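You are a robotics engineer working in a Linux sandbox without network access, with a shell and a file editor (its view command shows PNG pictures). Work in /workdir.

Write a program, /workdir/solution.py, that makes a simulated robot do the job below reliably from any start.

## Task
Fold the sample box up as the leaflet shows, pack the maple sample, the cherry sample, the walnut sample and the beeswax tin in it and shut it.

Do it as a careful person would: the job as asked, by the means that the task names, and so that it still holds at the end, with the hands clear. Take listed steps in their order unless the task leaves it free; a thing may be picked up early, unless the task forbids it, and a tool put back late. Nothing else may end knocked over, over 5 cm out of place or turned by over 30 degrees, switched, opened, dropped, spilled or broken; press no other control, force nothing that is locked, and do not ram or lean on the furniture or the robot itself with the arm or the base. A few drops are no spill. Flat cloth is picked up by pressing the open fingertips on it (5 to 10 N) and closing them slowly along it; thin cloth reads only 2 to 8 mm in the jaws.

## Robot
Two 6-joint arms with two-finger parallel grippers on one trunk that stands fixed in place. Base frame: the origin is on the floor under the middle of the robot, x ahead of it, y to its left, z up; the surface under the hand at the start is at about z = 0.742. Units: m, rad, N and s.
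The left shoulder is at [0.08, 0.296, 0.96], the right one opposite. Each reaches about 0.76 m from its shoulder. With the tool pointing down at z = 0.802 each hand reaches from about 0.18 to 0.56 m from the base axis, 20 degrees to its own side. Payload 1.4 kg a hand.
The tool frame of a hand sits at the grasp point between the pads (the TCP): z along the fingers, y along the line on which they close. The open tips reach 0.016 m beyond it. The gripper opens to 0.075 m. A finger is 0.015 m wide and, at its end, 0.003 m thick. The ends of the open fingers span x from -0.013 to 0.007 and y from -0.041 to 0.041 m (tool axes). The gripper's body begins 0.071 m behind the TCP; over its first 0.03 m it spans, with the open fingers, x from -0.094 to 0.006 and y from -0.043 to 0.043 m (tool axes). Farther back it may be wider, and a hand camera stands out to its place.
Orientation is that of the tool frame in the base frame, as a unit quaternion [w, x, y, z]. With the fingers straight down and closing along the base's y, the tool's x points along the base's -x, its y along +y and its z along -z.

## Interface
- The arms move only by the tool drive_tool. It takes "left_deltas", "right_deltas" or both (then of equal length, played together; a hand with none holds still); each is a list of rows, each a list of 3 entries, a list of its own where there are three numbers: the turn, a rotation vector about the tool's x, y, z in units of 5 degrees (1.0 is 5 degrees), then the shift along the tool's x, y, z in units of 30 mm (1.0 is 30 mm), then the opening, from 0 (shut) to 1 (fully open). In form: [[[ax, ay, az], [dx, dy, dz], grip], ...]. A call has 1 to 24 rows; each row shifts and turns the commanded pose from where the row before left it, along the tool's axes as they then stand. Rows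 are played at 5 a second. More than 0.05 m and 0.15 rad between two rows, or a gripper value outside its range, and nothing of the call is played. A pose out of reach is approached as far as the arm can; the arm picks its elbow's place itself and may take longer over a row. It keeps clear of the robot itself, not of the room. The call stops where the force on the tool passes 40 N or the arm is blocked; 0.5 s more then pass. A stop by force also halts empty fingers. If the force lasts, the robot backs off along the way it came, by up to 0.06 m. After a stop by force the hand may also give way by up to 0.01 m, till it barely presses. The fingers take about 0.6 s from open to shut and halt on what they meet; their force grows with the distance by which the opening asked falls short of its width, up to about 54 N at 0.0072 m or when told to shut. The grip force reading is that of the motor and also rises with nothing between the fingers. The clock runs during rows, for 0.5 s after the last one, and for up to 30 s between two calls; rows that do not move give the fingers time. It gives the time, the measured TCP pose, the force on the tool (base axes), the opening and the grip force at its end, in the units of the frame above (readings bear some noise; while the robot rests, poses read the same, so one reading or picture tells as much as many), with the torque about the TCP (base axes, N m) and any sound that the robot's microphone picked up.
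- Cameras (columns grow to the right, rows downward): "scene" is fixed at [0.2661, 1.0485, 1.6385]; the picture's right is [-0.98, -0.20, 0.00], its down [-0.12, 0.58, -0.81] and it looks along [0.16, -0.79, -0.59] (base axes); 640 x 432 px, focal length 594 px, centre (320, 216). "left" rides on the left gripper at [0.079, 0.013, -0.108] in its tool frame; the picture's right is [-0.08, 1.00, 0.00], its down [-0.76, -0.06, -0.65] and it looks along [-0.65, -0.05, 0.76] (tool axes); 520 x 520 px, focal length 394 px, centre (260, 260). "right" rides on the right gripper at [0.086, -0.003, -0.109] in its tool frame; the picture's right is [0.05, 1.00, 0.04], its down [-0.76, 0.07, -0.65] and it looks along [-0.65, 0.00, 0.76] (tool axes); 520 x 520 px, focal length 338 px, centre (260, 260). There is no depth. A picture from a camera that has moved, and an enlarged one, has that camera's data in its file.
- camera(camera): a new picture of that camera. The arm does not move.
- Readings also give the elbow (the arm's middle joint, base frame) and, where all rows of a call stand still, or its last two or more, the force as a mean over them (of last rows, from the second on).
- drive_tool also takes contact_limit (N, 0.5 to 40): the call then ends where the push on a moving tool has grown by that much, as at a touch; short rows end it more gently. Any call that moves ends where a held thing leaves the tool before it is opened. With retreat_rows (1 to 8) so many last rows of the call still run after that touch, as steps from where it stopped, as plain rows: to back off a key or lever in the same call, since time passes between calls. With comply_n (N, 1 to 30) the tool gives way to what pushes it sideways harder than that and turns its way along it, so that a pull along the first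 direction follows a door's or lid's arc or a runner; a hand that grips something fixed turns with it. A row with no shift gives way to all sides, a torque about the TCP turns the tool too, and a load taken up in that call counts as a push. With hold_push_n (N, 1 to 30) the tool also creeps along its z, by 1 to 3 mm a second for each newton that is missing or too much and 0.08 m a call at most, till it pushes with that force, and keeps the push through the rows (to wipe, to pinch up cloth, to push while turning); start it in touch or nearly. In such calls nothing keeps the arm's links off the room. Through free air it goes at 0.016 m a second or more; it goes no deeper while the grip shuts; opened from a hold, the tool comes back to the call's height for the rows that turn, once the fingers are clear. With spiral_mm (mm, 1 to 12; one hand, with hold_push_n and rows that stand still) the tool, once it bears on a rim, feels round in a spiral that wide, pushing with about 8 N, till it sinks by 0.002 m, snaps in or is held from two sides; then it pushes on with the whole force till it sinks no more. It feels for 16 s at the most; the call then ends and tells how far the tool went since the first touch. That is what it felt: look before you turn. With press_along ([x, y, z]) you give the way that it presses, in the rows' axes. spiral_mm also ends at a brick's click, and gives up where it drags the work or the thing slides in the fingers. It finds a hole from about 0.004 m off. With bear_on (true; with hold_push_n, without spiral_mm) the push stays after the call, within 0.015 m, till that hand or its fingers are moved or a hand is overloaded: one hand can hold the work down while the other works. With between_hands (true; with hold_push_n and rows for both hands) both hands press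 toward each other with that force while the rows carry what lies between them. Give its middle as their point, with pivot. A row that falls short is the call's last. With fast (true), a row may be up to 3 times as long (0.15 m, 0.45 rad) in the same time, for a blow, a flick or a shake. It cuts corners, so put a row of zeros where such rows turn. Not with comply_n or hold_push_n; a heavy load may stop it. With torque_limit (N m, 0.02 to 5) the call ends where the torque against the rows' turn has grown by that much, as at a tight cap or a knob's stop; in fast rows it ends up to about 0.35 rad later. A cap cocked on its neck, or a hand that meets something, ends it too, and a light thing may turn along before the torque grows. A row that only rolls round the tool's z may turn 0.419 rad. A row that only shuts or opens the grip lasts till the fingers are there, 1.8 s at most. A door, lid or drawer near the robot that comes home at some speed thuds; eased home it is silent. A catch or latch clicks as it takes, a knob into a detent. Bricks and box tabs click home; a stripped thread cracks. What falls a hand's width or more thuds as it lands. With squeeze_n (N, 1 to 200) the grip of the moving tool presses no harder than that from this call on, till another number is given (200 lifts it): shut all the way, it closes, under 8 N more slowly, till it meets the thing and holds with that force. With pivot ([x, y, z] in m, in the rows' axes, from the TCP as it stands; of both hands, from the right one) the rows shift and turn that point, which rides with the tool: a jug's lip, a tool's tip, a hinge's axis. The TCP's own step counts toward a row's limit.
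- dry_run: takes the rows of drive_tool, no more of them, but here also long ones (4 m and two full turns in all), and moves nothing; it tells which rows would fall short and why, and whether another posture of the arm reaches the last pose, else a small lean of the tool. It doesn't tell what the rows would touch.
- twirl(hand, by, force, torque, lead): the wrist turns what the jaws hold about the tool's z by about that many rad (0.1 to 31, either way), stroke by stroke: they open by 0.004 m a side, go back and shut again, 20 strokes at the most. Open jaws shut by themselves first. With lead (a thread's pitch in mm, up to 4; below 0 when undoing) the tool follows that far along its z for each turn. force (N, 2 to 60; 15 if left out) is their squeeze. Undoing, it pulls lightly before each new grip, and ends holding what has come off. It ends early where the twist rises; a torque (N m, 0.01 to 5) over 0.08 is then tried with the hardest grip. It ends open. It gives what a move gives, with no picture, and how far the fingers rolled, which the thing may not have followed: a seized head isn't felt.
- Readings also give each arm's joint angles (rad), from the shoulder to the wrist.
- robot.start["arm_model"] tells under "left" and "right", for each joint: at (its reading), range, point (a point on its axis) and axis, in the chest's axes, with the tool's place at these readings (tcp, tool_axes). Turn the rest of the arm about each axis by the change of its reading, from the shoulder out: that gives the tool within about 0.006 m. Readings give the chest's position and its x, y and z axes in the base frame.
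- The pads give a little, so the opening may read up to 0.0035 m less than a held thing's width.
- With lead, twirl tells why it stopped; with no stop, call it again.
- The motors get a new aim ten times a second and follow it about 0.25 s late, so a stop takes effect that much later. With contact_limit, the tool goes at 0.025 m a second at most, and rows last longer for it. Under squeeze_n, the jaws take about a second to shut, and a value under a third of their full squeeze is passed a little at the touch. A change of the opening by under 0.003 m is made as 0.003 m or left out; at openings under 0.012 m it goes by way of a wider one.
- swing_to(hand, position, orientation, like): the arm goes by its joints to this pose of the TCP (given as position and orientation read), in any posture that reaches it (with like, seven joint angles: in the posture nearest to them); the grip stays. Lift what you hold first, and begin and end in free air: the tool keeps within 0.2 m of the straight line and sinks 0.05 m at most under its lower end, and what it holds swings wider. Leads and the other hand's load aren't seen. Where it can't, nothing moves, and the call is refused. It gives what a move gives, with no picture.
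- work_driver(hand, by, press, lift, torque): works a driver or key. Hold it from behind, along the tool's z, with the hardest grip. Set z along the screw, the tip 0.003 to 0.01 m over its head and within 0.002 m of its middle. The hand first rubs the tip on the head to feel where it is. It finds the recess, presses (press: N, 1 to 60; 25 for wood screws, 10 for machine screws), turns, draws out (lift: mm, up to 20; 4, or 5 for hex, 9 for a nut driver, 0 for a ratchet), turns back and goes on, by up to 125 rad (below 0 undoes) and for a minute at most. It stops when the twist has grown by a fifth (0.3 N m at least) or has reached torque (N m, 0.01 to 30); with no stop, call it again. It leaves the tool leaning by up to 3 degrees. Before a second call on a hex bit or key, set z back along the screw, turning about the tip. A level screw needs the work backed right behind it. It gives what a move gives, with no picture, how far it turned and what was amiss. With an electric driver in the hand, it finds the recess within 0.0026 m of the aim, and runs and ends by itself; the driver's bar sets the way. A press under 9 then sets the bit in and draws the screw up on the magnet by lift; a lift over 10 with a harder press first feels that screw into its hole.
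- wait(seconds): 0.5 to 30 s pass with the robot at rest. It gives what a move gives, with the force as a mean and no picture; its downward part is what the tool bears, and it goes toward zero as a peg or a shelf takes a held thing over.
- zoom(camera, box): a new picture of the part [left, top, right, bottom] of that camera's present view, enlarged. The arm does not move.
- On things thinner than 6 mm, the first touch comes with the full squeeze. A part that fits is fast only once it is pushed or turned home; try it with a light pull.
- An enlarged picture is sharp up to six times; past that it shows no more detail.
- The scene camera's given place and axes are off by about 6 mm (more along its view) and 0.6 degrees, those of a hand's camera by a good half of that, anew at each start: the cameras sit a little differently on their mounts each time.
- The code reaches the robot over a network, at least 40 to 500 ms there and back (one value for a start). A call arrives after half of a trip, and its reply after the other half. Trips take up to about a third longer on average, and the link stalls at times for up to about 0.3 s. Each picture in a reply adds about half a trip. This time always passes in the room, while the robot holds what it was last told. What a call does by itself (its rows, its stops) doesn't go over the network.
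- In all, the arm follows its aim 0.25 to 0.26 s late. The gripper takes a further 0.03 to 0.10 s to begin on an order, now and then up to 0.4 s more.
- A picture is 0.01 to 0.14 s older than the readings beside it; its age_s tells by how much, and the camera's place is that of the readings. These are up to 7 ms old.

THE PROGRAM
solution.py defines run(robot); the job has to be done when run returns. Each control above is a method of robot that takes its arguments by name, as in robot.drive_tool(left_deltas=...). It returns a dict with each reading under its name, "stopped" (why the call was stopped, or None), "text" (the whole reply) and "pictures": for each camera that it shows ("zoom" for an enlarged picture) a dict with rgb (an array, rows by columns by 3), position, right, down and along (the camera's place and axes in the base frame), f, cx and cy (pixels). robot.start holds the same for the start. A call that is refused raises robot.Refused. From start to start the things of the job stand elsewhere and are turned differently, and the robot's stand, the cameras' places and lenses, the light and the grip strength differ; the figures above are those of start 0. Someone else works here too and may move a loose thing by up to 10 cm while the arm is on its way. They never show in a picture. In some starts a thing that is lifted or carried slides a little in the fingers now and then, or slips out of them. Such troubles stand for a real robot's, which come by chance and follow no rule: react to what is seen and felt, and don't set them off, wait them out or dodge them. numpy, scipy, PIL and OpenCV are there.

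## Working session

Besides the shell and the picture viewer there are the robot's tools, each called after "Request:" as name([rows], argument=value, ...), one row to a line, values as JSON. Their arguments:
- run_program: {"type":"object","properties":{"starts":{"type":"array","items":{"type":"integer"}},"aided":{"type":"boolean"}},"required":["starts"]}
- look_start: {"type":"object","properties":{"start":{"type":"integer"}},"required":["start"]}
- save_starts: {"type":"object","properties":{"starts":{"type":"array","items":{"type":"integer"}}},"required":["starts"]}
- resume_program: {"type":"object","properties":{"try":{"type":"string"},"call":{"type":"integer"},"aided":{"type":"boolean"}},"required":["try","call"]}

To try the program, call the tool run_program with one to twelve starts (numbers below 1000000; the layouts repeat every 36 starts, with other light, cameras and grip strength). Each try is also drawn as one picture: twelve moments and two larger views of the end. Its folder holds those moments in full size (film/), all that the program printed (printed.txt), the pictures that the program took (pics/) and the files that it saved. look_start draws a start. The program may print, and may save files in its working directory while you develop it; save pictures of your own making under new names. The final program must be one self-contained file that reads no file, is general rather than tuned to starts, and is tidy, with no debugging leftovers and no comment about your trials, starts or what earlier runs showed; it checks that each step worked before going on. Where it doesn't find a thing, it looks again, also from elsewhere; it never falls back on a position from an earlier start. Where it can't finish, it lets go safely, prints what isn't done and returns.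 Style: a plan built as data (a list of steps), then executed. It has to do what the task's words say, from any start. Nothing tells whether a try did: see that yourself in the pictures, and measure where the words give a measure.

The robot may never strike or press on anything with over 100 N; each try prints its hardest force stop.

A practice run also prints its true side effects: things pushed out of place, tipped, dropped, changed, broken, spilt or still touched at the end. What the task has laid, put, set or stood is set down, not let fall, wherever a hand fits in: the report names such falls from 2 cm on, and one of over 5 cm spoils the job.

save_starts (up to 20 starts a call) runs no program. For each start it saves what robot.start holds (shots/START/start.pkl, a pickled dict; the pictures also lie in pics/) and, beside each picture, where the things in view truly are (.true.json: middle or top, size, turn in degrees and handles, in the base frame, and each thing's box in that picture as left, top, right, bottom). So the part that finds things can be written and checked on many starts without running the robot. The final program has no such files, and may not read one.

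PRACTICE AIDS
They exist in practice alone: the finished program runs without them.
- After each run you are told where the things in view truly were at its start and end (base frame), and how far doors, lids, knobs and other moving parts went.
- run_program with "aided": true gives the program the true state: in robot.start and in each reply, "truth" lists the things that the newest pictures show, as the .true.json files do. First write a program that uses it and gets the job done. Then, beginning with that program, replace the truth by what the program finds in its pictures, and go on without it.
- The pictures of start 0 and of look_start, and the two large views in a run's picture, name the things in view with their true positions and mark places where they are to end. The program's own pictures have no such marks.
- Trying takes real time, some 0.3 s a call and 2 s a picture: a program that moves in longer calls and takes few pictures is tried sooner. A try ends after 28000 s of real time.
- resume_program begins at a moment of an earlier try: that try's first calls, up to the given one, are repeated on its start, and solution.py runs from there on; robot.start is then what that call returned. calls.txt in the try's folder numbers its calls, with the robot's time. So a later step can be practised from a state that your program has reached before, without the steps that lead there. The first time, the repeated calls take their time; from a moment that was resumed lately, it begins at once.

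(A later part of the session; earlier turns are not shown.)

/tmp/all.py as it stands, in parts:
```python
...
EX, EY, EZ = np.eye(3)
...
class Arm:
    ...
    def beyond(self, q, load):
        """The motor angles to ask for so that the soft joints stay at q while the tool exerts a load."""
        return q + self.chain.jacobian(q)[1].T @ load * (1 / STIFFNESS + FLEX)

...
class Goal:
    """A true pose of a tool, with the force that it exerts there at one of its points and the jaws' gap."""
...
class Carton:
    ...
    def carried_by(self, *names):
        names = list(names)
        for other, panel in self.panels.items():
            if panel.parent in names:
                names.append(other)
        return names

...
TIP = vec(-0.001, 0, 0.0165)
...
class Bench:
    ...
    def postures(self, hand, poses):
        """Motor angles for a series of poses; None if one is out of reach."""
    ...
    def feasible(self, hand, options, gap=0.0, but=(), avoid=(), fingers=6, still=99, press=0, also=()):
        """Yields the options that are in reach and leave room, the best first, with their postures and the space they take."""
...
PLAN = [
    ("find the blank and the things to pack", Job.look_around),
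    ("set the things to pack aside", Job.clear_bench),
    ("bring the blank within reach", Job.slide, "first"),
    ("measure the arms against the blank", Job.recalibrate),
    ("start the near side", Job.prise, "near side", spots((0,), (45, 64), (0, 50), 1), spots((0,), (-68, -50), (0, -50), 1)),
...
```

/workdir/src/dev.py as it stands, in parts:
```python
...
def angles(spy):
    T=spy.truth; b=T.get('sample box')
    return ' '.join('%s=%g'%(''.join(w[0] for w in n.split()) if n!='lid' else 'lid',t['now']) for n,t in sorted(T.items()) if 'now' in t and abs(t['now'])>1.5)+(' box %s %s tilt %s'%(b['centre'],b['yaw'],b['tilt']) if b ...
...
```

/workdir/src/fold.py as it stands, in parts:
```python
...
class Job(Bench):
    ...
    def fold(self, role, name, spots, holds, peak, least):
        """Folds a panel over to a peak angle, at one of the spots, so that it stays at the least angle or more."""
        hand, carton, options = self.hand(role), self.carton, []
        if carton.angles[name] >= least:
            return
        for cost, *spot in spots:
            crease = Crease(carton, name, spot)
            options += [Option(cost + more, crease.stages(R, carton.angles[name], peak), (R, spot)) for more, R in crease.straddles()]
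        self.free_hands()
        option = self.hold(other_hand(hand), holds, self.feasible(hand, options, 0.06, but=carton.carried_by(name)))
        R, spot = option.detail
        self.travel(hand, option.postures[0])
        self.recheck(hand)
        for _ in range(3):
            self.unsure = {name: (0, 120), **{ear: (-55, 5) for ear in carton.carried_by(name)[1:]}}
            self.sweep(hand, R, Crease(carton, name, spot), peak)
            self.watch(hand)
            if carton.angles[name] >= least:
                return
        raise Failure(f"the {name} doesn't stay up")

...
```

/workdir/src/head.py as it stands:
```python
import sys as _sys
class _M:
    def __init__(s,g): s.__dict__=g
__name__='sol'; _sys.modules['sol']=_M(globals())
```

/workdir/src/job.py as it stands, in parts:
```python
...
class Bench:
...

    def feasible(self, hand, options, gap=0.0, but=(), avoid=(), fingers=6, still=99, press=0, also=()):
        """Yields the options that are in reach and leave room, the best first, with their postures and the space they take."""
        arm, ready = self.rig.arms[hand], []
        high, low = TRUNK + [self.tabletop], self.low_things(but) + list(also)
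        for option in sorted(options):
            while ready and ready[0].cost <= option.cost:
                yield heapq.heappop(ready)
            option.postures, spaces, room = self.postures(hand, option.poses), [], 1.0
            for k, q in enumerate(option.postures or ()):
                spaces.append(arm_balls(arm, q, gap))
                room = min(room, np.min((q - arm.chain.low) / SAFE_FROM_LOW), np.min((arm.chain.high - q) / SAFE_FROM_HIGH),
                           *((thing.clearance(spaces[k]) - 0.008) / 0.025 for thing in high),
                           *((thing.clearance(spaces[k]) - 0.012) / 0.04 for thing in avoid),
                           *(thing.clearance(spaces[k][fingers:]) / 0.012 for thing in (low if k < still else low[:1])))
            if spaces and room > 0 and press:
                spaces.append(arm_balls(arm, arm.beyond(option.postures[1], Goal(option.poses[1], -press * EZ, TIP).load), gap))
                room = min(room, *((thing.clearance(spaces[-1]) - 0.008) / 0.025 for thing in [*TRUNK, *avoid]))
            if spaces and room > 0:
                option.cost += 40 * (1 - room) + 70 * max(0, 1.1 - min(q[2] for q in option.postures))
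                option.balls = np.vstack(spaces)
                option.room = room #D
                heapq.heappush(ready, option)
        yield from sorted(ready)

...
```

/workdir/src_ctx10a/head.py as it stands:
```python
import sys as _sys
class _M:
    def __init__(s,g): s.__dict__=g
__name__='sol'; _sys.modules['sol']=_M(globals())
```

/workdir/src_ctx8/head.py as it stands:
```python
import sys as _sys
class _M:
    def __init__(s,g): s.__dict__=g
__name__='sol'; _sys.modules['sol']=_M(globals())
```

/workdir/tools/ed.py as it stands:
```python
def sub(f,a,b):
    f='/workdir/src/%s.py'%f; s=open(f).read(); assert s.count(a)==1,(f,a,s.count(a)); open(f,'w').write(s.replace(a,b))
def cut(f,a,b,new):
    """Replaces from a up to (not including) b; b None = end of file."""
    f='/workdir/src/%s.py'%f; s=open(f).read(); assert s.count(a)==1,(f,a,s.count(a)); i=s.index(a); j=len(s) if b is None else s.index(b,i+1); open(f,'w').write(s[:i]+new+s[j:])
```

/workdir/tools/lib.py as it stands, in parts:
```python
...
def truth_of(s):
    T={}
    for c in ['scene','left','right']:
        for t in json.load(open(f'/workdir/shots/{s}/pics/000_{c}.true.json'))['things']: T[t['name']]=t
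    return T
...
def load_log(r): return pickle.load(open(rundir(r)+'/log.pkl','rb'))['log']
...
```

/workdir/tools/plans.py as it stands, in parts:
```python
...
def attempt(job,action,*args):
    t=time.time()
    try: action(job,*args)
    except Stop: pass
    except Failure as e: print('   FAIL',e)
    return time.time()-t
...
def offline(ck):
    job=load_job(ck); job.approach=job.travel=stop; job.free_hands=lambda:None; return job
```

```bash
cd /workdir && python3 - <<'EOF'
exec(open('tools/ed.py').read())
sub('job','still=99, press=0, also=()):','still=99, press=0, pressing=1, also=()):')
sub('job','arm.beyond(option.postures[1], Goal(option.poses[1], -press * EZ, TIP).load), gap))','arm.beyond(option.postures[pressing], Goal(option.poses[pressing], -press * EZ, TIP).load), gap))')
sub('fold','self.feasible(hand, options, 0.06, but=carton.carried_by(name)))','self.feasible(hand, options, 0.06, carton.carried_by(name), press=22, pressing=-1))')
EOF
cat > /tmp/t1.py <<'EOF'
_name='x'
exec(open('/workdir/tools/plans.py').read())
for ck,k in (('097/front',8),('097/front',9),('101/s19',20),('101/s20',21),('101/s20',22)):
  for x in (0.395,0.435):
    job=offline(ck); job.carton.place[0,3]=x
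    if k==8: job.carton.angles['far side']=18
    if k==9: job.carton.angles.update({'far side':88,'near side':75})
    if k==22: job.carton.angles['far wing']=100
    print(x,PLAN[k][0]); attempt(job, *PLAN[k][1:])
EOF
python3 /tmp/t1.py
```

```text
0.395 fold up the far side
   work cost 14 room 1.00 at (-120 -68 0) lean 10 z (-0 17) q (11 50 67 61 79 100) q3>67  
   hold cost 24 room 1.00 at (33 58 2) lean 10 z (-12 -13) q (41 36 101 28 87 81) q3>98 apart 34 total 37 
0.435 fold up the far side
   work cost 47 room 0.77 at (-120 -45 0) lean 10 z (-0 17) q (13 64 40 73 79 102) q3>40  
   hold cost 34 room 1.00 at (33 58 2) lean 20 z (-25 -24) q (37 35 107 14 87 82) q3>104 apart 37 total 81 
0.395 set the near side upright
   work cost 14 room 1.00 at (86 -68 35) lean 10 z (-0 17) q (20 4 137 37 79 109) q3>125  
   hold cost 17 room 1.00 at (3 37 2) lean 10 z (5 -17) q (39 55 67 50 79 36) q3>63 apart 31 total 34 
0.435 set the near side upright
   work cost 14 room 1.00 at (86 -68 35) lean 10 z (-0 17) q (17 11 128 38 79 107) q3>114  
   hold cost 20 room 1.00 at (-5 58 2) lean 10 z (-13 -11) q (36 53 69 44 88 38) q3>64 apart 33 total 34 
0.395 fold in the near wing
   work cost 7 room 1.00 at (108 252 0) lean 10 z (-0 -17) q (-4 -7 147 37 79 87) q3>138  
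   hold cost 50 room 1.00 at (-39 158 4) lean 30 z (-34 37) q (47 57 65 26 87 43) q3>61 apart 31 total 60 
0.435 fold in the near wing
   work cost 19 room 0.97 at (108 252 0) lean 20 z (-0 -34) q (-10 5 139 34 69 80) q3>127  
   hold cost 48 room 1.00 at (-4 158 4) lean 30 z (-34 36) q (47 58 64 27 87 43) q3>61 apart 25 total 79 
0.395 fold in the far wing
   work cost 34 room 1.00 at (-108 252 -1) lean 30 z (-0 -50) q (-1 38 86 51 59 -91) q3>86  
   hold cost 32 room 0.95 at (-2 157 2) lean 20 z (-22 26) q (49 55 69 35 87 86) q3>65 apart 40 total 66 
0.435 fold in the far wing
   work cost 27 room 0.76 at (-108 252 -1) lean 20 z (-0 -34) q (-7 50 71 57 69 83) q3>71  
   hold cost 38 room 1.00 at (30 154 3) lean 20 z (-32 12) q (51 57 64 41 98 87) q3>60 apart 32 total 67 
0.395 fold in the flap
   work cost 0 room 1.00 at (-0 302 -1) lean 0 z (-0 0) q (-1 24 107 45 89 -1) q3>107  
   hold cost 43 room 0.75 at (33 157 2) lean 20 z (-20 27) q (51 50 78 30 87 86) q3>75 apart 29 total 49 
0.435 fold in the flap
   work cost 13 room 0.75 at (-0 302 -1) lean 10 z (17 -0) q (-1 42 81 64 88 -1) q3>81  
   hold cost 38 room 1.00 at (30 154 3) lean 20 z (-32 12) q (51 57 64 41 98 87) q3>60 apart 34 total 51 
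```

```bash
cd /workdir && ls -d runs/06[6-9]* runs/07[01]*; cut -c1-230 runs/070*/printed.txt | sed -E 's/(fw|iw|lfe|rfe|ls|rs|wt)=(7[89]|8[0-9]|9[0-9])[.0-9]* //g' | head -70; ls -t exp | head -30
```

```text
runs/066_start12
runs/067_start12
runs/068_start12
runs/069_start12
runs/070_start12
  [533] watch bw=23(None)[13/17] lid=17(16.8)[30/36] fit 442/668 moved [3. 3.] 0.6 err [ 2. -4.  0.] tilt 0
   choose left cost 58 room 0.05 z [ -0.   64.3 -76.6] q [ 33.  15. 129.  17.  55. -54.] min q3 129
  [538] watch  fit 487/760 moved [-5.  1.] -0.6 err [ 4. -1.  0.] tilt 0
CHECKPOINT clasped call 538 clock 1449.7
    (50, 30, 30) r aim [  0.  136.6 160.3] is [ -1.9 135.1 161.8] F [ 2.1  1.1 -0.6] push [-0.4 -1.  -0.9] g64.7
       bw=50.7 llw=99.3 lid=29.1 lf=100.1 rbe=87.7 rlw=99.5 box [0.385, 0.005, 0.736] 176.0 tilt 0
  [541] up: bw=50.7 llw=99.3 lid=29.1 lf=100.1 rbe=87.7 rlw=99.5 box [0.385, 0.005, 0.736] 176.0 tilt 0
    (70, 36, 30) r aim [  0.   66.5 166.6] is [ -2.1  66.7 166.4] F [ 5.2  3.4 -1.6] push [ 0.  -0.9 -0.7] g54.8
       bw=66.8 llw=99.3 lid=39 lf=100.1 rbe=88.3 rlw=99.5 box [0.385, 0.005, 0.736] 176.0 tilt 0
  [543] up: bw=66.8 llw=99.3 lid=39 lf=100 rbe=88.3 rlw=99.5 box [0.385, 0.005, 0.736] 176.0 tilt 0
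    (88, 42, 30) r aim [  0.    5.4 146.1] is [ -3.4  19.8 156.3] F [2.1 8.1 6.7] push [ 0.  -5.9 -7.2] g45.1
       bw=81.2 llw=99.3 lid=39.9 lf=100 rbe=89.1 rlw=99.8 box [0.386, 0.008, 0.736] 177.0 tilt 0
  [545] up: bw=81.2 llw=99.3 lid=39.9 lf=100 rbe=89.1 rlw=99.8 box [0.386, 0.008, 0.736] 177.0 tilt 0
    (90, 52, 30) r aim [  0.  -14.5 127.9] is [ -6.1  11.4 155. ] F [ 1.6 13.  13.5] push [ -0.1 -11.4 -14.7] g45.1
       bw=80.7 llw=99.3 lid=40.8 lf=100 rbe=89.2 rlw=102.6 box [0.389, 0.015, 0.736] 180.0 tilt 0
  [547] up: bw=80.7 llw=99.3 lid=40.8 lf=100 rbe=89.2 rlw=102.6 box [0.389, 0.015, 0.736] 180.0 tilt 0
CHECKPOINT half call 547 clock 1467.8
    (90, 65, 30) r aim [ -0.  -29.3 104.3] is [ -7.8 -35.6 129.5] F [6.2 6.9 6.7] push [ 0.1 -3.1 -7.8] g45.1
       bw=75.7 lbe=92.6 llw=98.2 lid=57.3 lf=102.3 rlw=98.9 box [0.389, 0.058, 0.736] -171.0 tilt 0
  [551] up: bw=76.1 lbe=93.1 llw=98.1 lid=57.1 lf=102.3 rlw=98.9 box [0.389, 0.058, 0.736] -171.0 tilt 0
    (90, 75, 30) r aim [ -0.  -37.   84.4] is [ -0.4 -45.1  90.1] F [-4.  -1.5  1.8] push [-0.4  1.1 -2.1] g44.7
       bw=87.8 llw=96.5 lid=66.1 lf=99.9 rlw=98.9 box [0.389, 0.057, 0.736] -171.0 tilt 0
  [553] up: bw=87.9 llw=96.5 lid=66.1 lf=99.7 rlw=98.9 box [0.389, 0.057, 0.736] -171.0 tilt 0
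    (90, 82, 30) r aim [ -0.  -40.2  69.7] is [ -0.5 -44.2  75.8] F [-1.1  0.   1.6] push [-0.3 -0.1 -2.6] g44.7
       bw=90.2 llw=96.5 lid=72.3 lf=99.6 rlw=98.9 box [0.389, 0.057, 0.736] -171.0 tilt 0
  [555] up: bw=90.2 llw=96.5 lid=72.4 lf=99.6 rlw=98.9 box [0.389, 0.057, 0.736] -171.0 tilt 0
    (90, 90, 30) r aim [ -0.  -41.6  52.6] is [ -0.6 -45.4  58. ] F [ 0.4 -0.3  3.2] push [-0.2  0.2 -2.5] g44.7
       bw=90.2 llw=96.5 lid=86 lf=99.4 rlw=98.9 box [0.389, 0.056, 0.736] -171.0 tilt 0
  [557] up: bw=90.2 llw=96.5 lid=85.9 lf=99.4 rlw=98.9 box [0.389, 0.056, 0.736] -171.0 tilt 0
  [559] up: bw=90.5 llw=96.5 lid=92.3 lf=99.8 rlw=98.9 box [0.388, 0.055, 0.736] -171.0 tilt 0
  [561] up: bw=85.4 llw=96.5 lid=74 lf=99.4 rlw=98.9 box [0.387, 0.058, 0.736] -171.0 tilt 0
                                                                                                                                                                                                                                      
c2.py
c1.py
b5.py
b4.py
b3.py
b2.py
b1.py
a1.py
a5.py
a4.py
a3.py
a2.py
e8.py
e7.py
e6.py
e5.py
e4.py
e3.py
e2.py
e1.py
```

```bash
cd /workdir && cat tools/show.py | head -20; grep -l "clasped" exp/*.py; python3 tools/show.py 070 'up' 3 0.75; python3 - <<'EOF'
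exec(open('/workdir/tools/lib.py').read())
for e in load_log('070'):
    if e['kind']=='move': print(e['n'],np.array(e['r']['left_position'])*1000,e['r']['left_force'],e['r']['left_finger_gap'],np.array(e['r']['right_position'])*1000,e['r']['right_force'],e['r']['right_wrist_torque'])
EOF
```

```text
import sys,pickle,glob,re
from PIL import Image, ImageDraw
# usage: show.py run tagregex cols scale [slice]
run=sorted(glob.glob(f'/workdir/runs/{sys.argv[1]}*'))[-1] if sys.argv[1]!='last' else sorted(glob.glob('/workdir/runs/*'),key=lambda p:int(p.split('/')[-1].split('_')[0]))[-1]
_a=sys.argv; exec(open('/workdir/tools/lib.py').read())
L=pickle.load(open(run+'/log.pkl','rb'))['log']
P=[e for e in L if e['kind']=='pic']
sel=[(i,e) for i,e in enumerate(P) if re.search(sys.argv[2],e['cam']+':'+e['tag'])]
if len(sys.argv)>5: sel=eval('sel['+sys.argv[5]+']')
cols=int(sys.argv[3]);sc=float(sys.argv[4])
ims=[Image.fromarray(e['pic']['rgb']) for i,e in sel]
ims=[i.resize((int(i.width*sc),int(i.height*sc)),Image.LANCZOS) for i in ims]
w=max(i.width for i in ims);h=max(i.height for i in ims)
M=Image.new('RGB',(w*cols,h*((len(ims)+cols-1)//cols)));d=ImageDraw.Draw(M)
for k,i in enumerate(ims):
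    M.paste(i,((k%cols)*w,(k//cols)*h)); d.text(((k%cols)*w+3,(k//cols)*h+3),f"{sel[k][0]} {sel[k][1]['tag']}",fill=(255,255,0))
M.save('/tmp/m.png'); print(run,len(ims),M.size)
/workdir/runs/070_start12 10 (1440, 1296)
531 [393.1  89.5 776.4] [-0.9, 3.1, 7.9] 0.0092 [ 338.3 -257.4  890.8] [0.8, 0.9, -1.3] [-0.02, -0.03, -0.04]
534 [390.   97.6 831.6] [5.0, -4.0, -1.6] 0.0341 [ 338.4 -257.3  890.6] [0.2, 1.1, -1.6] [-0.04, -0.02, -0.04]
535 [295.7  66.8 823.4] [1.8, -0.5, -1.1] 0.0341 [ 338.5 -257.3  890.6] [0.0, 0.7, -0.6] [0.0, 0.02, -0.02]
536 [295.   72.1 766.5] [-3.4, 0.4, 9.8] 0.0024 [ 338.5 -257.3  890.6] [0.6, 0.4, -0.7] [-0.02, 0.03, -0.03]
539 [295.   72.  766.6] [0.0, -0.5, 7.2] 0.0024 [ 372.5 -209.   855.6] [-2.3, 0.0, 0.0] [-0.01, 0.0, 0.07]
540 [294.9  71.9 766.6] [-0.7, -0.3, 6.3] 0.0024 [ 379.1 -110.5  929.3] [-2.2, -0.9, -0.6] [-0.01, -0.07, 0.06]
542 [294.9  71.9 766.6] [0.4, -1.6, 8.5] 0.0024 [383.7 -45.9 931.8] [-5.4, -3.0, -1.6] [-0.01, 0.02, 0.07]
544 [294.9  72.5 766.5] [1.4, 0.6, 7.3] 0.0024 [388.1  -2.4 919.4] [-2.7, -7.9, 6.7] [-0.19, -0.03, 0.11]
546 [295.6  75.3 766.3] [1.1, 2.0, 7.2] 0.0024 [391.5   6.1 918. ] [-2.5, -12.9, 13.5] [-0.42, 0.05, 0.11]
548 [297.8 128.1 830.3] [2.8, -2.1, 0.4] 0.0163 [397.2  35.  910.4] [-0.1, -1.2, 4.5] [-0.01, 0.01, 0.05]
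549 [ 156.1  418.1 1018.2] [0.3, -0.9, -0.4] 0.0163 [397.1  35.4 909.9] [-0.8, -1.3, 4.2] [-0.06, -0.03, 0.08]
550 [ 156.1  418.1 1018.2] [1.5, 0.4, -0.1] 0.0163 [394.8  51.1 893.9] [-6.7, -6.4, 6.7] [-0.23, -0.03, 0.03]
552 [ 156.1  418.1 1018.2] [0.8, -0.7, -0.7] 0.0163 [388.4  61.7 854.2] [4.1, 1.2, 1.8] [0.1, 0.0, 0.05]
554 [ 156.1  418.1 1018.2] [0.5, -1.0, -1.0] 0.0163 [388.4  61.3 839.7] [1.1, -0.1, 1.6] [0.03, 0.05, 0.02]
556 [ 156.1  418.1 1018.2] [0.6, 0.1, -1.1] 0.0163 [388.4  62.5 821.8] [-0.4, 0.3, 3.2] [0.01, 0.04, 0.01]
558 [ 156.1  418.1 1018.2] [1.4, 0.6, -1.4] 0.0163 [387.2  60.2 811.5] [-1.2, 0.7, 7.6] [-0.15, 0.0, 0.02]
560 [ 156.1  418.1 1018.2] [1.0, 0.3, -1.2] 0.0163 [386.1  58.  844.4] [0.1, 0.7, -0.9] [0.04, 0.05, 0.02]
```

View /tmp/m.png

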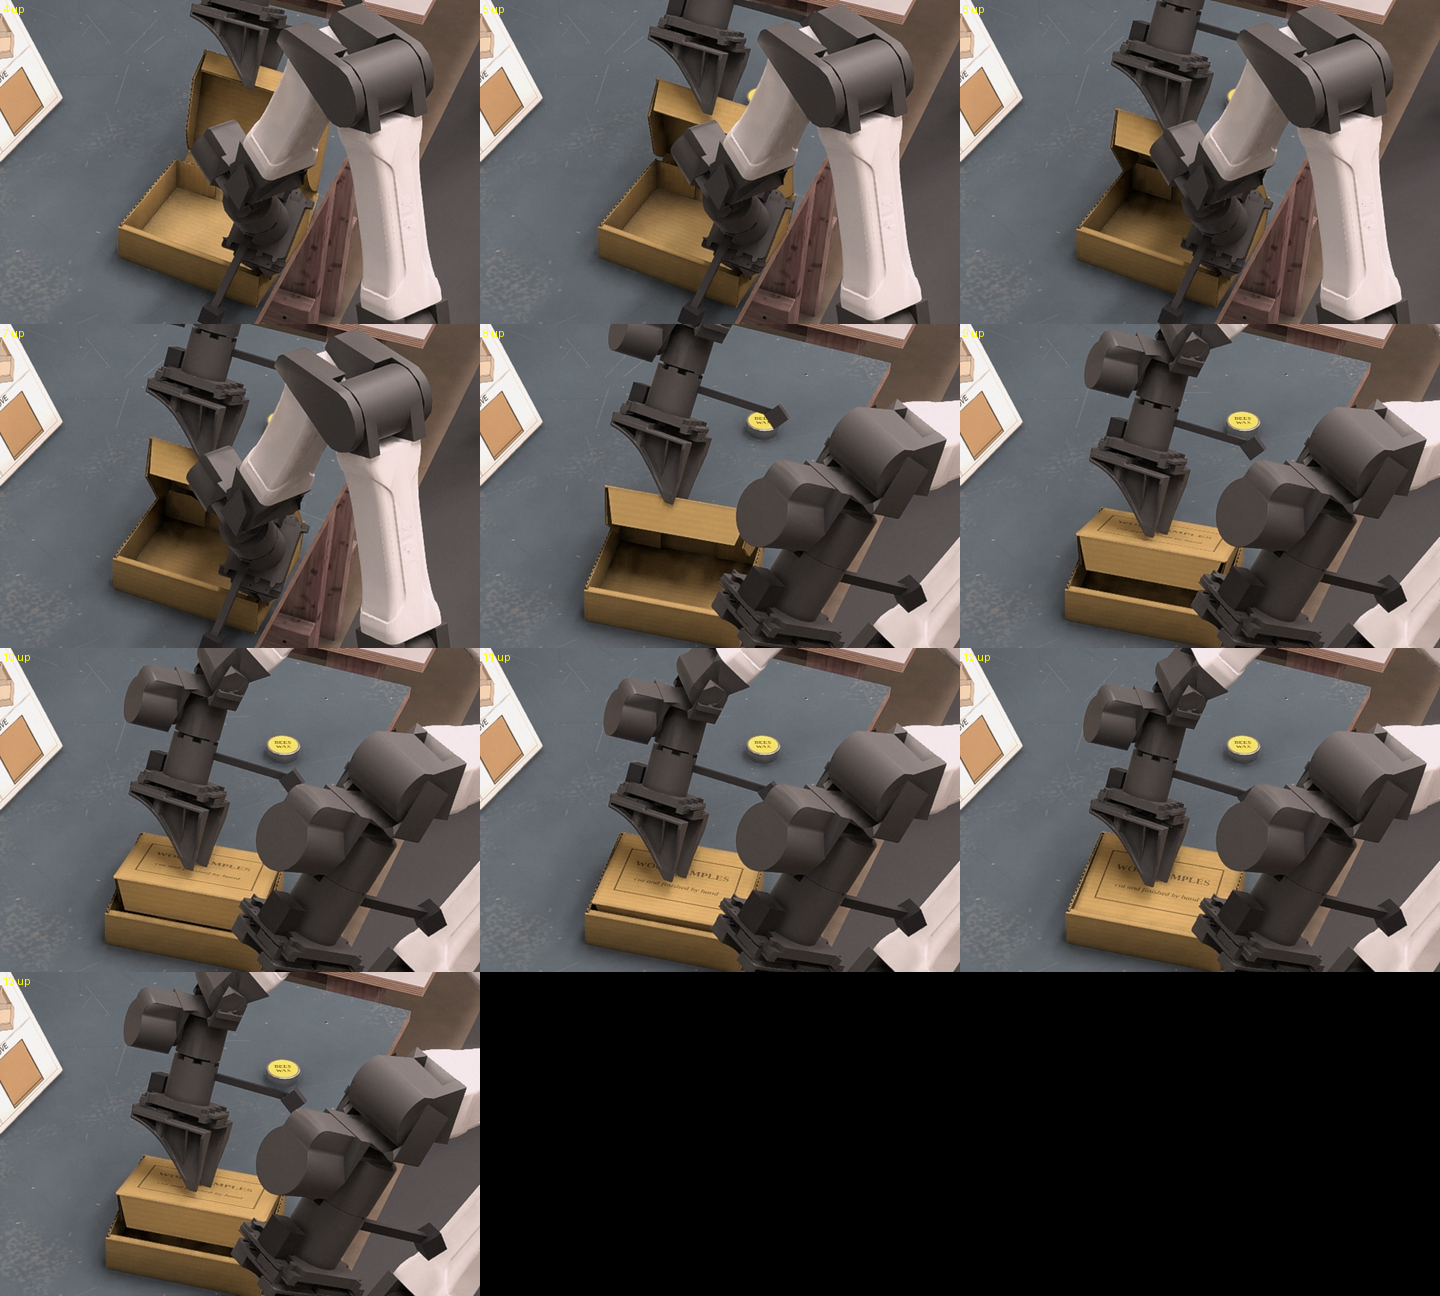

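```bash
cd /workdir && python3 - <<'EOF'
exec(open('/workdir/tools/lib.py').read())
import os
o=[]
for s in sorted(map(int,os.listdir('shots'))):
    T=truth_of(s); a=[T[n]['size'] for n in T if 'sample' in n and 'box' not in n]; t=T.get('beeswax tin',{}).get('size')
    if a and t: o.append((round(1000*(a[0][0]+t[0])),s,[round(1000*x[0]) for x in a],round(1000*a[0][1]),round(1000*t[0])))
print(sorted(o))
EOF
grep -n "def gripper_solids" -A14 src/see.py; sed -n 1,50p src/items.py; grep -n "def look_around" -A48 src/survey.py
```

```text
[(139, 5, [93, 93, 93], 37, 46), (140, 18, [93, 93, 93], 37, 47), (141, 22, [93, 93, 93], 37, 48), (142, 2, [94, 94, 94], 38, 48), (142, 14, [96, 96, 96], 38, 46), (142, 38, [94, 94, 94], 38, 48), (144, 24, [95, 95, 95], 38, 49), (145, 12, [96, 96, 96], 38, 49), (145, 27, [94, 94, 94], 38, 51), (145, 48, [96, 96, 96], 38, 49), (146, 10, [94, 94], 37, 52), (146, 19, [93, 93, 93], 37, 53), (146, 26, [94, 94, 94], 38, 52), (146, 28, [98, 98, 98], 39, 48), (147, 15, [100, 100, 100], 40, 47), (148, 4, [98, 98, 98], 39, 50), (148, 11, [98, 98, 98], 39, 50), (150, 3, [101, 101, 101], 40, 49), (150, 21, [98, 98, 98], 39, 52), (150, 31, [104, 104, 104], 42, 46), (150, 3603, [101, 101, 101], 40, 49), (152, 16, [99, 99, 99], 39, 53), (152, 20, [101, 101, 101], 40, 51), (152, 23, [98, 98, 98], 39, 54), (154, 7, [105, 105, 105], 42, 49), (154, 29, [100, 100, 100], 40, 54), (154, 30, [102, 102, 102], 41, 52), (154, 32, [104, 104, 104], 42, 50), (155, 1, [102, 102, 102], 41, 53), (155, 9, [107, 107, 107], 43, 48), (155, 35, [105, 105, 105], 42, 50), (156, 13, [108, 108, 108], 43, 48), (156, 17, [107, 107, 107], 43, 49), (156, 25, [105, 105, 105], 42, 51), (156, 33, [103, 103, 103], 41, 53), (158, 34, [107, 107, 107], 43, 51), (159, 6, [105, 105, 105],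 42, 54)]
88:def gripper_solids(gap):
89-    """Corner points (tool frame) of convex solids that cover a gripper."""
90-    def slab(z, x_from, x_to, y_from, y_to):
91-        return [(x, y, z) for x in (x_from, x_to) for y in (y_from, y_to)]
92-    half = gap / 2
93-    end = slab(0.016, -0.006, 0.005, half, half + 0.003)
94-    middle = slab(-0.012, -0.021, 0.007, half, half + 0.008)
95-    root = slab(-0.065, -0.075, 0.008, half, half + 0.026)
96-    solids = [np.array(part) * (1, side, 1) for side in (1, -1) for part in (end + middle, middle + root)]
97-    wide = max(0.046, half + 0.028)
98-    solids.append(np.array(slab(-0.060, -0.096, 0.008, -wide, wide) + slab(-0.095, -0.096, 0.008, -wide, wide)))
99-    return solids
100-
101-
102-def find_fingertips(opened, shut, camera_on_tool):


# ---------------------------------------------------------------- the table and the things on it

CELL = 0.004
GROUND = np.stack(np.meshgrid(np.arange(0.08, 1.0, CELL), np.arange(-0.8, 0.8, CELL), 0.0, indexing="ij"), -1)[:, :, 0]
SAMPLES = ("maple sample", "cherry sample", "walnut sample")
TIN = "beeswax tin"


def disc(diameter):
    return cv2.getStructuringElement(cv2.MORPH_ELLIPSE, (int(diameter / CELL) | 1,) * 2)


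def cells(points):
    """Row and column in GROUND under these points."""
    return np.clip(np.round((points[..., :2] - GROUND[0, 0, :2]) / CELL), 0, vec(*GROUND.shape[:2]) - 1).astype(np.int32)


def largest_patch(mask, least_width):
    mask = cv2.morphologyEx(mask.astype(np.uint8), cv2.MORPH_OPEN, disc(least_width))
    _, labels = cv2.connectedComponents(mask)
    return labels == 1 + np.argmax(np.bincount(labels.ravel(), minlength=2)[1:])


def cells_within(points):
    """Mask of the cells inside the convex hull of these points."""
    mask = np.zeros(GROUND.shape[:2], np.uint8)
    return cv2.fillConvexPoly(mask, cv2.convexHull(np.ascontiguousarray(cells(points)[:, ::-1])), 1)


class Tabletop:
    """A map of the table: how far each place is from its rim and from the leaflet, which is an obstacle."""

    def __init__(self, views, level, blank):
        bare, other = np.zeros((2, *GROUND.shape[:2]))
        for view in views:
            pixels = view.pixels(GROUND + level * EZ)
            shown, cold = view.shows(pixels), sample(view.warmth, pixels) < -0.075
            bare, other = bare + (shown & cold), other + (shown & ~cold)
        card = cv2.dilate(cells_within(apply(blank, outline_samples()[0])), disc(0.02)) > 0
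        table = largest_patch((bare > other) | card, 0.03) & ~card
        if not table.any():
            raise Failure("the table isn't seen")
        table = cells_within(GROUND[table])
        self.from_rim = cv2.distanceTransform(table, cv2.DIST_L2, 5) * CELL
        leaflet = largest_patch((table > 0) & ~card & (4 * bare < other), 0.05)
        self.from_leaflet = cv2.distanceTransform(np.uint8(~leaflet), cv2.DIST_L2, 5) * CELL - 0.01
        self.top = level + 0.3

102:    def look_around(self):
103-        """Finds the blank, learns from it where the arms and cameras truly are, and finds the things to pack."""
104-        views = []
105-        for hand in sorted(HANDS, key=lambda hand: -abs(self.rig.tool(hand)[1, 3])):
106-            self.park(hand)
107-        for jitter in (0, 0.15, 0.3):
108-            views += self.overview(HANDS, jitter)
109-            self.survey = Survey(self.rig, self.find_blank(views))
110-            self.sight(views)
111-            if len(self.survey.sightings) > 2:
112-                break
113-        else:
114-            raise Failure("the blank isn't found")
115-        self.map_table(views)
116-        for hand in HANDS:
117-            self.sight_fingertips(hand)
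118-            self.tour(hand, 5)
119-        self.carton = Carton(self.survey.blanks[-1])
120-        self.map_table(views)
121-        for jitter in (0.2, 0.35, None):
122-            if self.name_items(views):
123-                return
124-            if jitter:
125-                views += self.overview(HANDS, jitter)
126-        raise Failure("not all things to pack are found")
127-
128-    def items_in(self, views):
129-        """The things that these pictures show on the table, the best seen first."""
130-        found = []
131-        for view in views:
132-            view.hide_solids(self.carton.solids(), 2)
133-            found += spot_items(view, self.table)
134-        distinct = []
135-        for item in sorted(found, key=lambda item: -item.quality):
136-            if self.tabletop.room(item.place[None, :3, 3]) > 0 and all(item.distance(other) > 0.035 for other in distinct):
137-                distinct.append(item)
138-        return distinct
139-
140-    def name_items(self, views):
141-        """Tells the things to pack apart, if all of them are seen."""
142-        found = self.items_in(views)
143-        samples, tins = ([item for item in found if item.is_round == kind] for kind in (False, True))
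144-        if len(samples) < 3 or not tins:
145-            return False
146-        maple = max(samples[:3], key=lambda item: item.colour[1])
147-        walnut, cherry = sorted((item for item in samples[:3] if item is not maple), key=lambda item: item.colour[0])
148-        self.items = dict(zip((*SAMPLES, TIN), (maple, cherry, walnut, tins[0])))
149-        return True
150-
```

```bash
cd /workdir && grep -h -B1 "took" runs/07[4-9]*/printed.txt runs/08*/printed.txt 2>/dev/null | cut -c1-100 | head -24; grep -l took runs/*/printed.txt; sed -n 50,100p src/items.py; python3 - <<'EOF'
exec(open('/workdir/tools/lib.py').read())
for s in (3,7,19): print(s,[(n[:3],t['size']) for n,t in truth_of(s).items() if 'box' not in n and 'size' in t])
EOF
```

```text
    seen maple sample [ 0.4 -0.1] 0.32 100.0
    took maple sample gap 40.1 [-0.4  0.   3.6]
--
    seen cherry sample [-0.5  1.1] 0.35 100.0
    took cherry sample gap 39.8 [0.2 0.  6.9]
--
    seen beeswax tin [ 3.  -2.8] 0.24 49.0
    took beeswax tin gap 47.3 [-0.9  0.   6.9]
--
    seen walnut sample [-1.8  1.5] 0.05 98.0
    took walnut sample gap 40.1 [0.4 0.  6.3]
runs/073_start39/printed.txt
runs/073_start43/printed.txt
runs/074_start39/printed.txt

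    def room(self, points):
        """How far the bare table reaches round all of these points."""
        return np.min(np.minimum(self.from_rim[tuple(cells(points).T)], self.from_leaflet[tuple(cells(points).T)]))

    def clearance(self, balls):
        aside = self.from_leaflet[tuple(cells(balls).T)]
        return np.min(np.hypot(np.maximum(aside, 0), np.maximum(balls[:, 2] - self.top, 0)) - balls[:, 3])


class Item:
    """A thing to pack: a sample or the round tin, with the pose of the middle of its underside."""

    def __init__(self, is_round, place):
        self.is_round, self.place = is_round, place
        self.usual = vec(0.05, 0.05, 0.019) if is_round else vec(0.1, 0.04, 0.018)
        self.size = self.usual
        self.quality, self.colour = 0.0, np.ones(3)

    def block(self):
        return Block(self.place, self.size * (-0.5, -0.5, 0), self.size * (0.5, 0.5, 1))

    def balls(self, place=None):
        """Balls that about cover it."""
        spots = [(0, 0)] if self.is_round else [(x, y) for x in (-0.4, -0.13, 0.13, 0.4) for y in (-0.25, 0.25)]
        spots += [(0.28 * cosd(angle), 0.28 * sind(angle)) for angle in range(0, 360, 60) if self.is_round]
        points = apply(self.place if place is None else place, np.array([(x, y, 0.7) for x, y in spots]) * self.size)
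        return np.column_stack([points, np.full(len(points), 0.0125)])

    def corners(self, place=None):
        shares = np.array(list(itertools.product((-0.5, 0.5), (-0.5, 0.5), (0, 1))))
        return apply(self.place if place is None else place, shares * self.size)

    def distance(self, other):
        return np.linalg.norm(self.place[:2, 3] - other.place[:2, 3])

    def rim(self):
        """Marks round the top, as shares of its size, and the way outward at each."""
        if self.is_round:
            out = np.array([(cosd(angle), sind(angle), 0) for angle in range(0, 360, 9)])
            return out / 2 + EZ, out
        marks = [(side * way / 2 + run * np.cross(EZ, way) + EZ, side * way) for way, count in ((EX, 8), (EY, 14))
                 for side in (1, -1) for run in np.linspace(-0.42, 0.42, count)]
        return map(np.array, zip(*marks))

    def fit(self, view):
        """Fits place and size to the edges in a picture, and notes how well that went and the top's colour."""
        marks, out = self.rim()
        eye = apply(inverse(self.place), view.place[:3, 3])
        facing = (np.sum((eye - marks * self.size) * out, axis=1) > 0.15 * eye[2]) & (not self.is_round)
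        marks, out = np.vstack([marks, marks[facing] - EZ]), np.vstack([out, out[facing]])
3 [('map', [0.101, 0.04, 0.019]), ('che', [0.101, 0.04, 0.019]), ('wal', [0.101, 0.04, 0.019]), ('bee', [0.049, 0.049, 0.02])]
7 [('map', [0.105, 0.042, 0.018]), ('che', [0.105, 0.042, 0.018]), ('wal', [0.105, 0.042, 0.018]), ('bee', [0.049, 0.049, 0.021])]
19 [('map', [0.093, 0.037, 0.017]), ('che', [0.093, 0.037, 0.017]), ('wal', [0.093, 0.037, 0.017]), ('bee', [0.053, 0.053, 0.018])]
```

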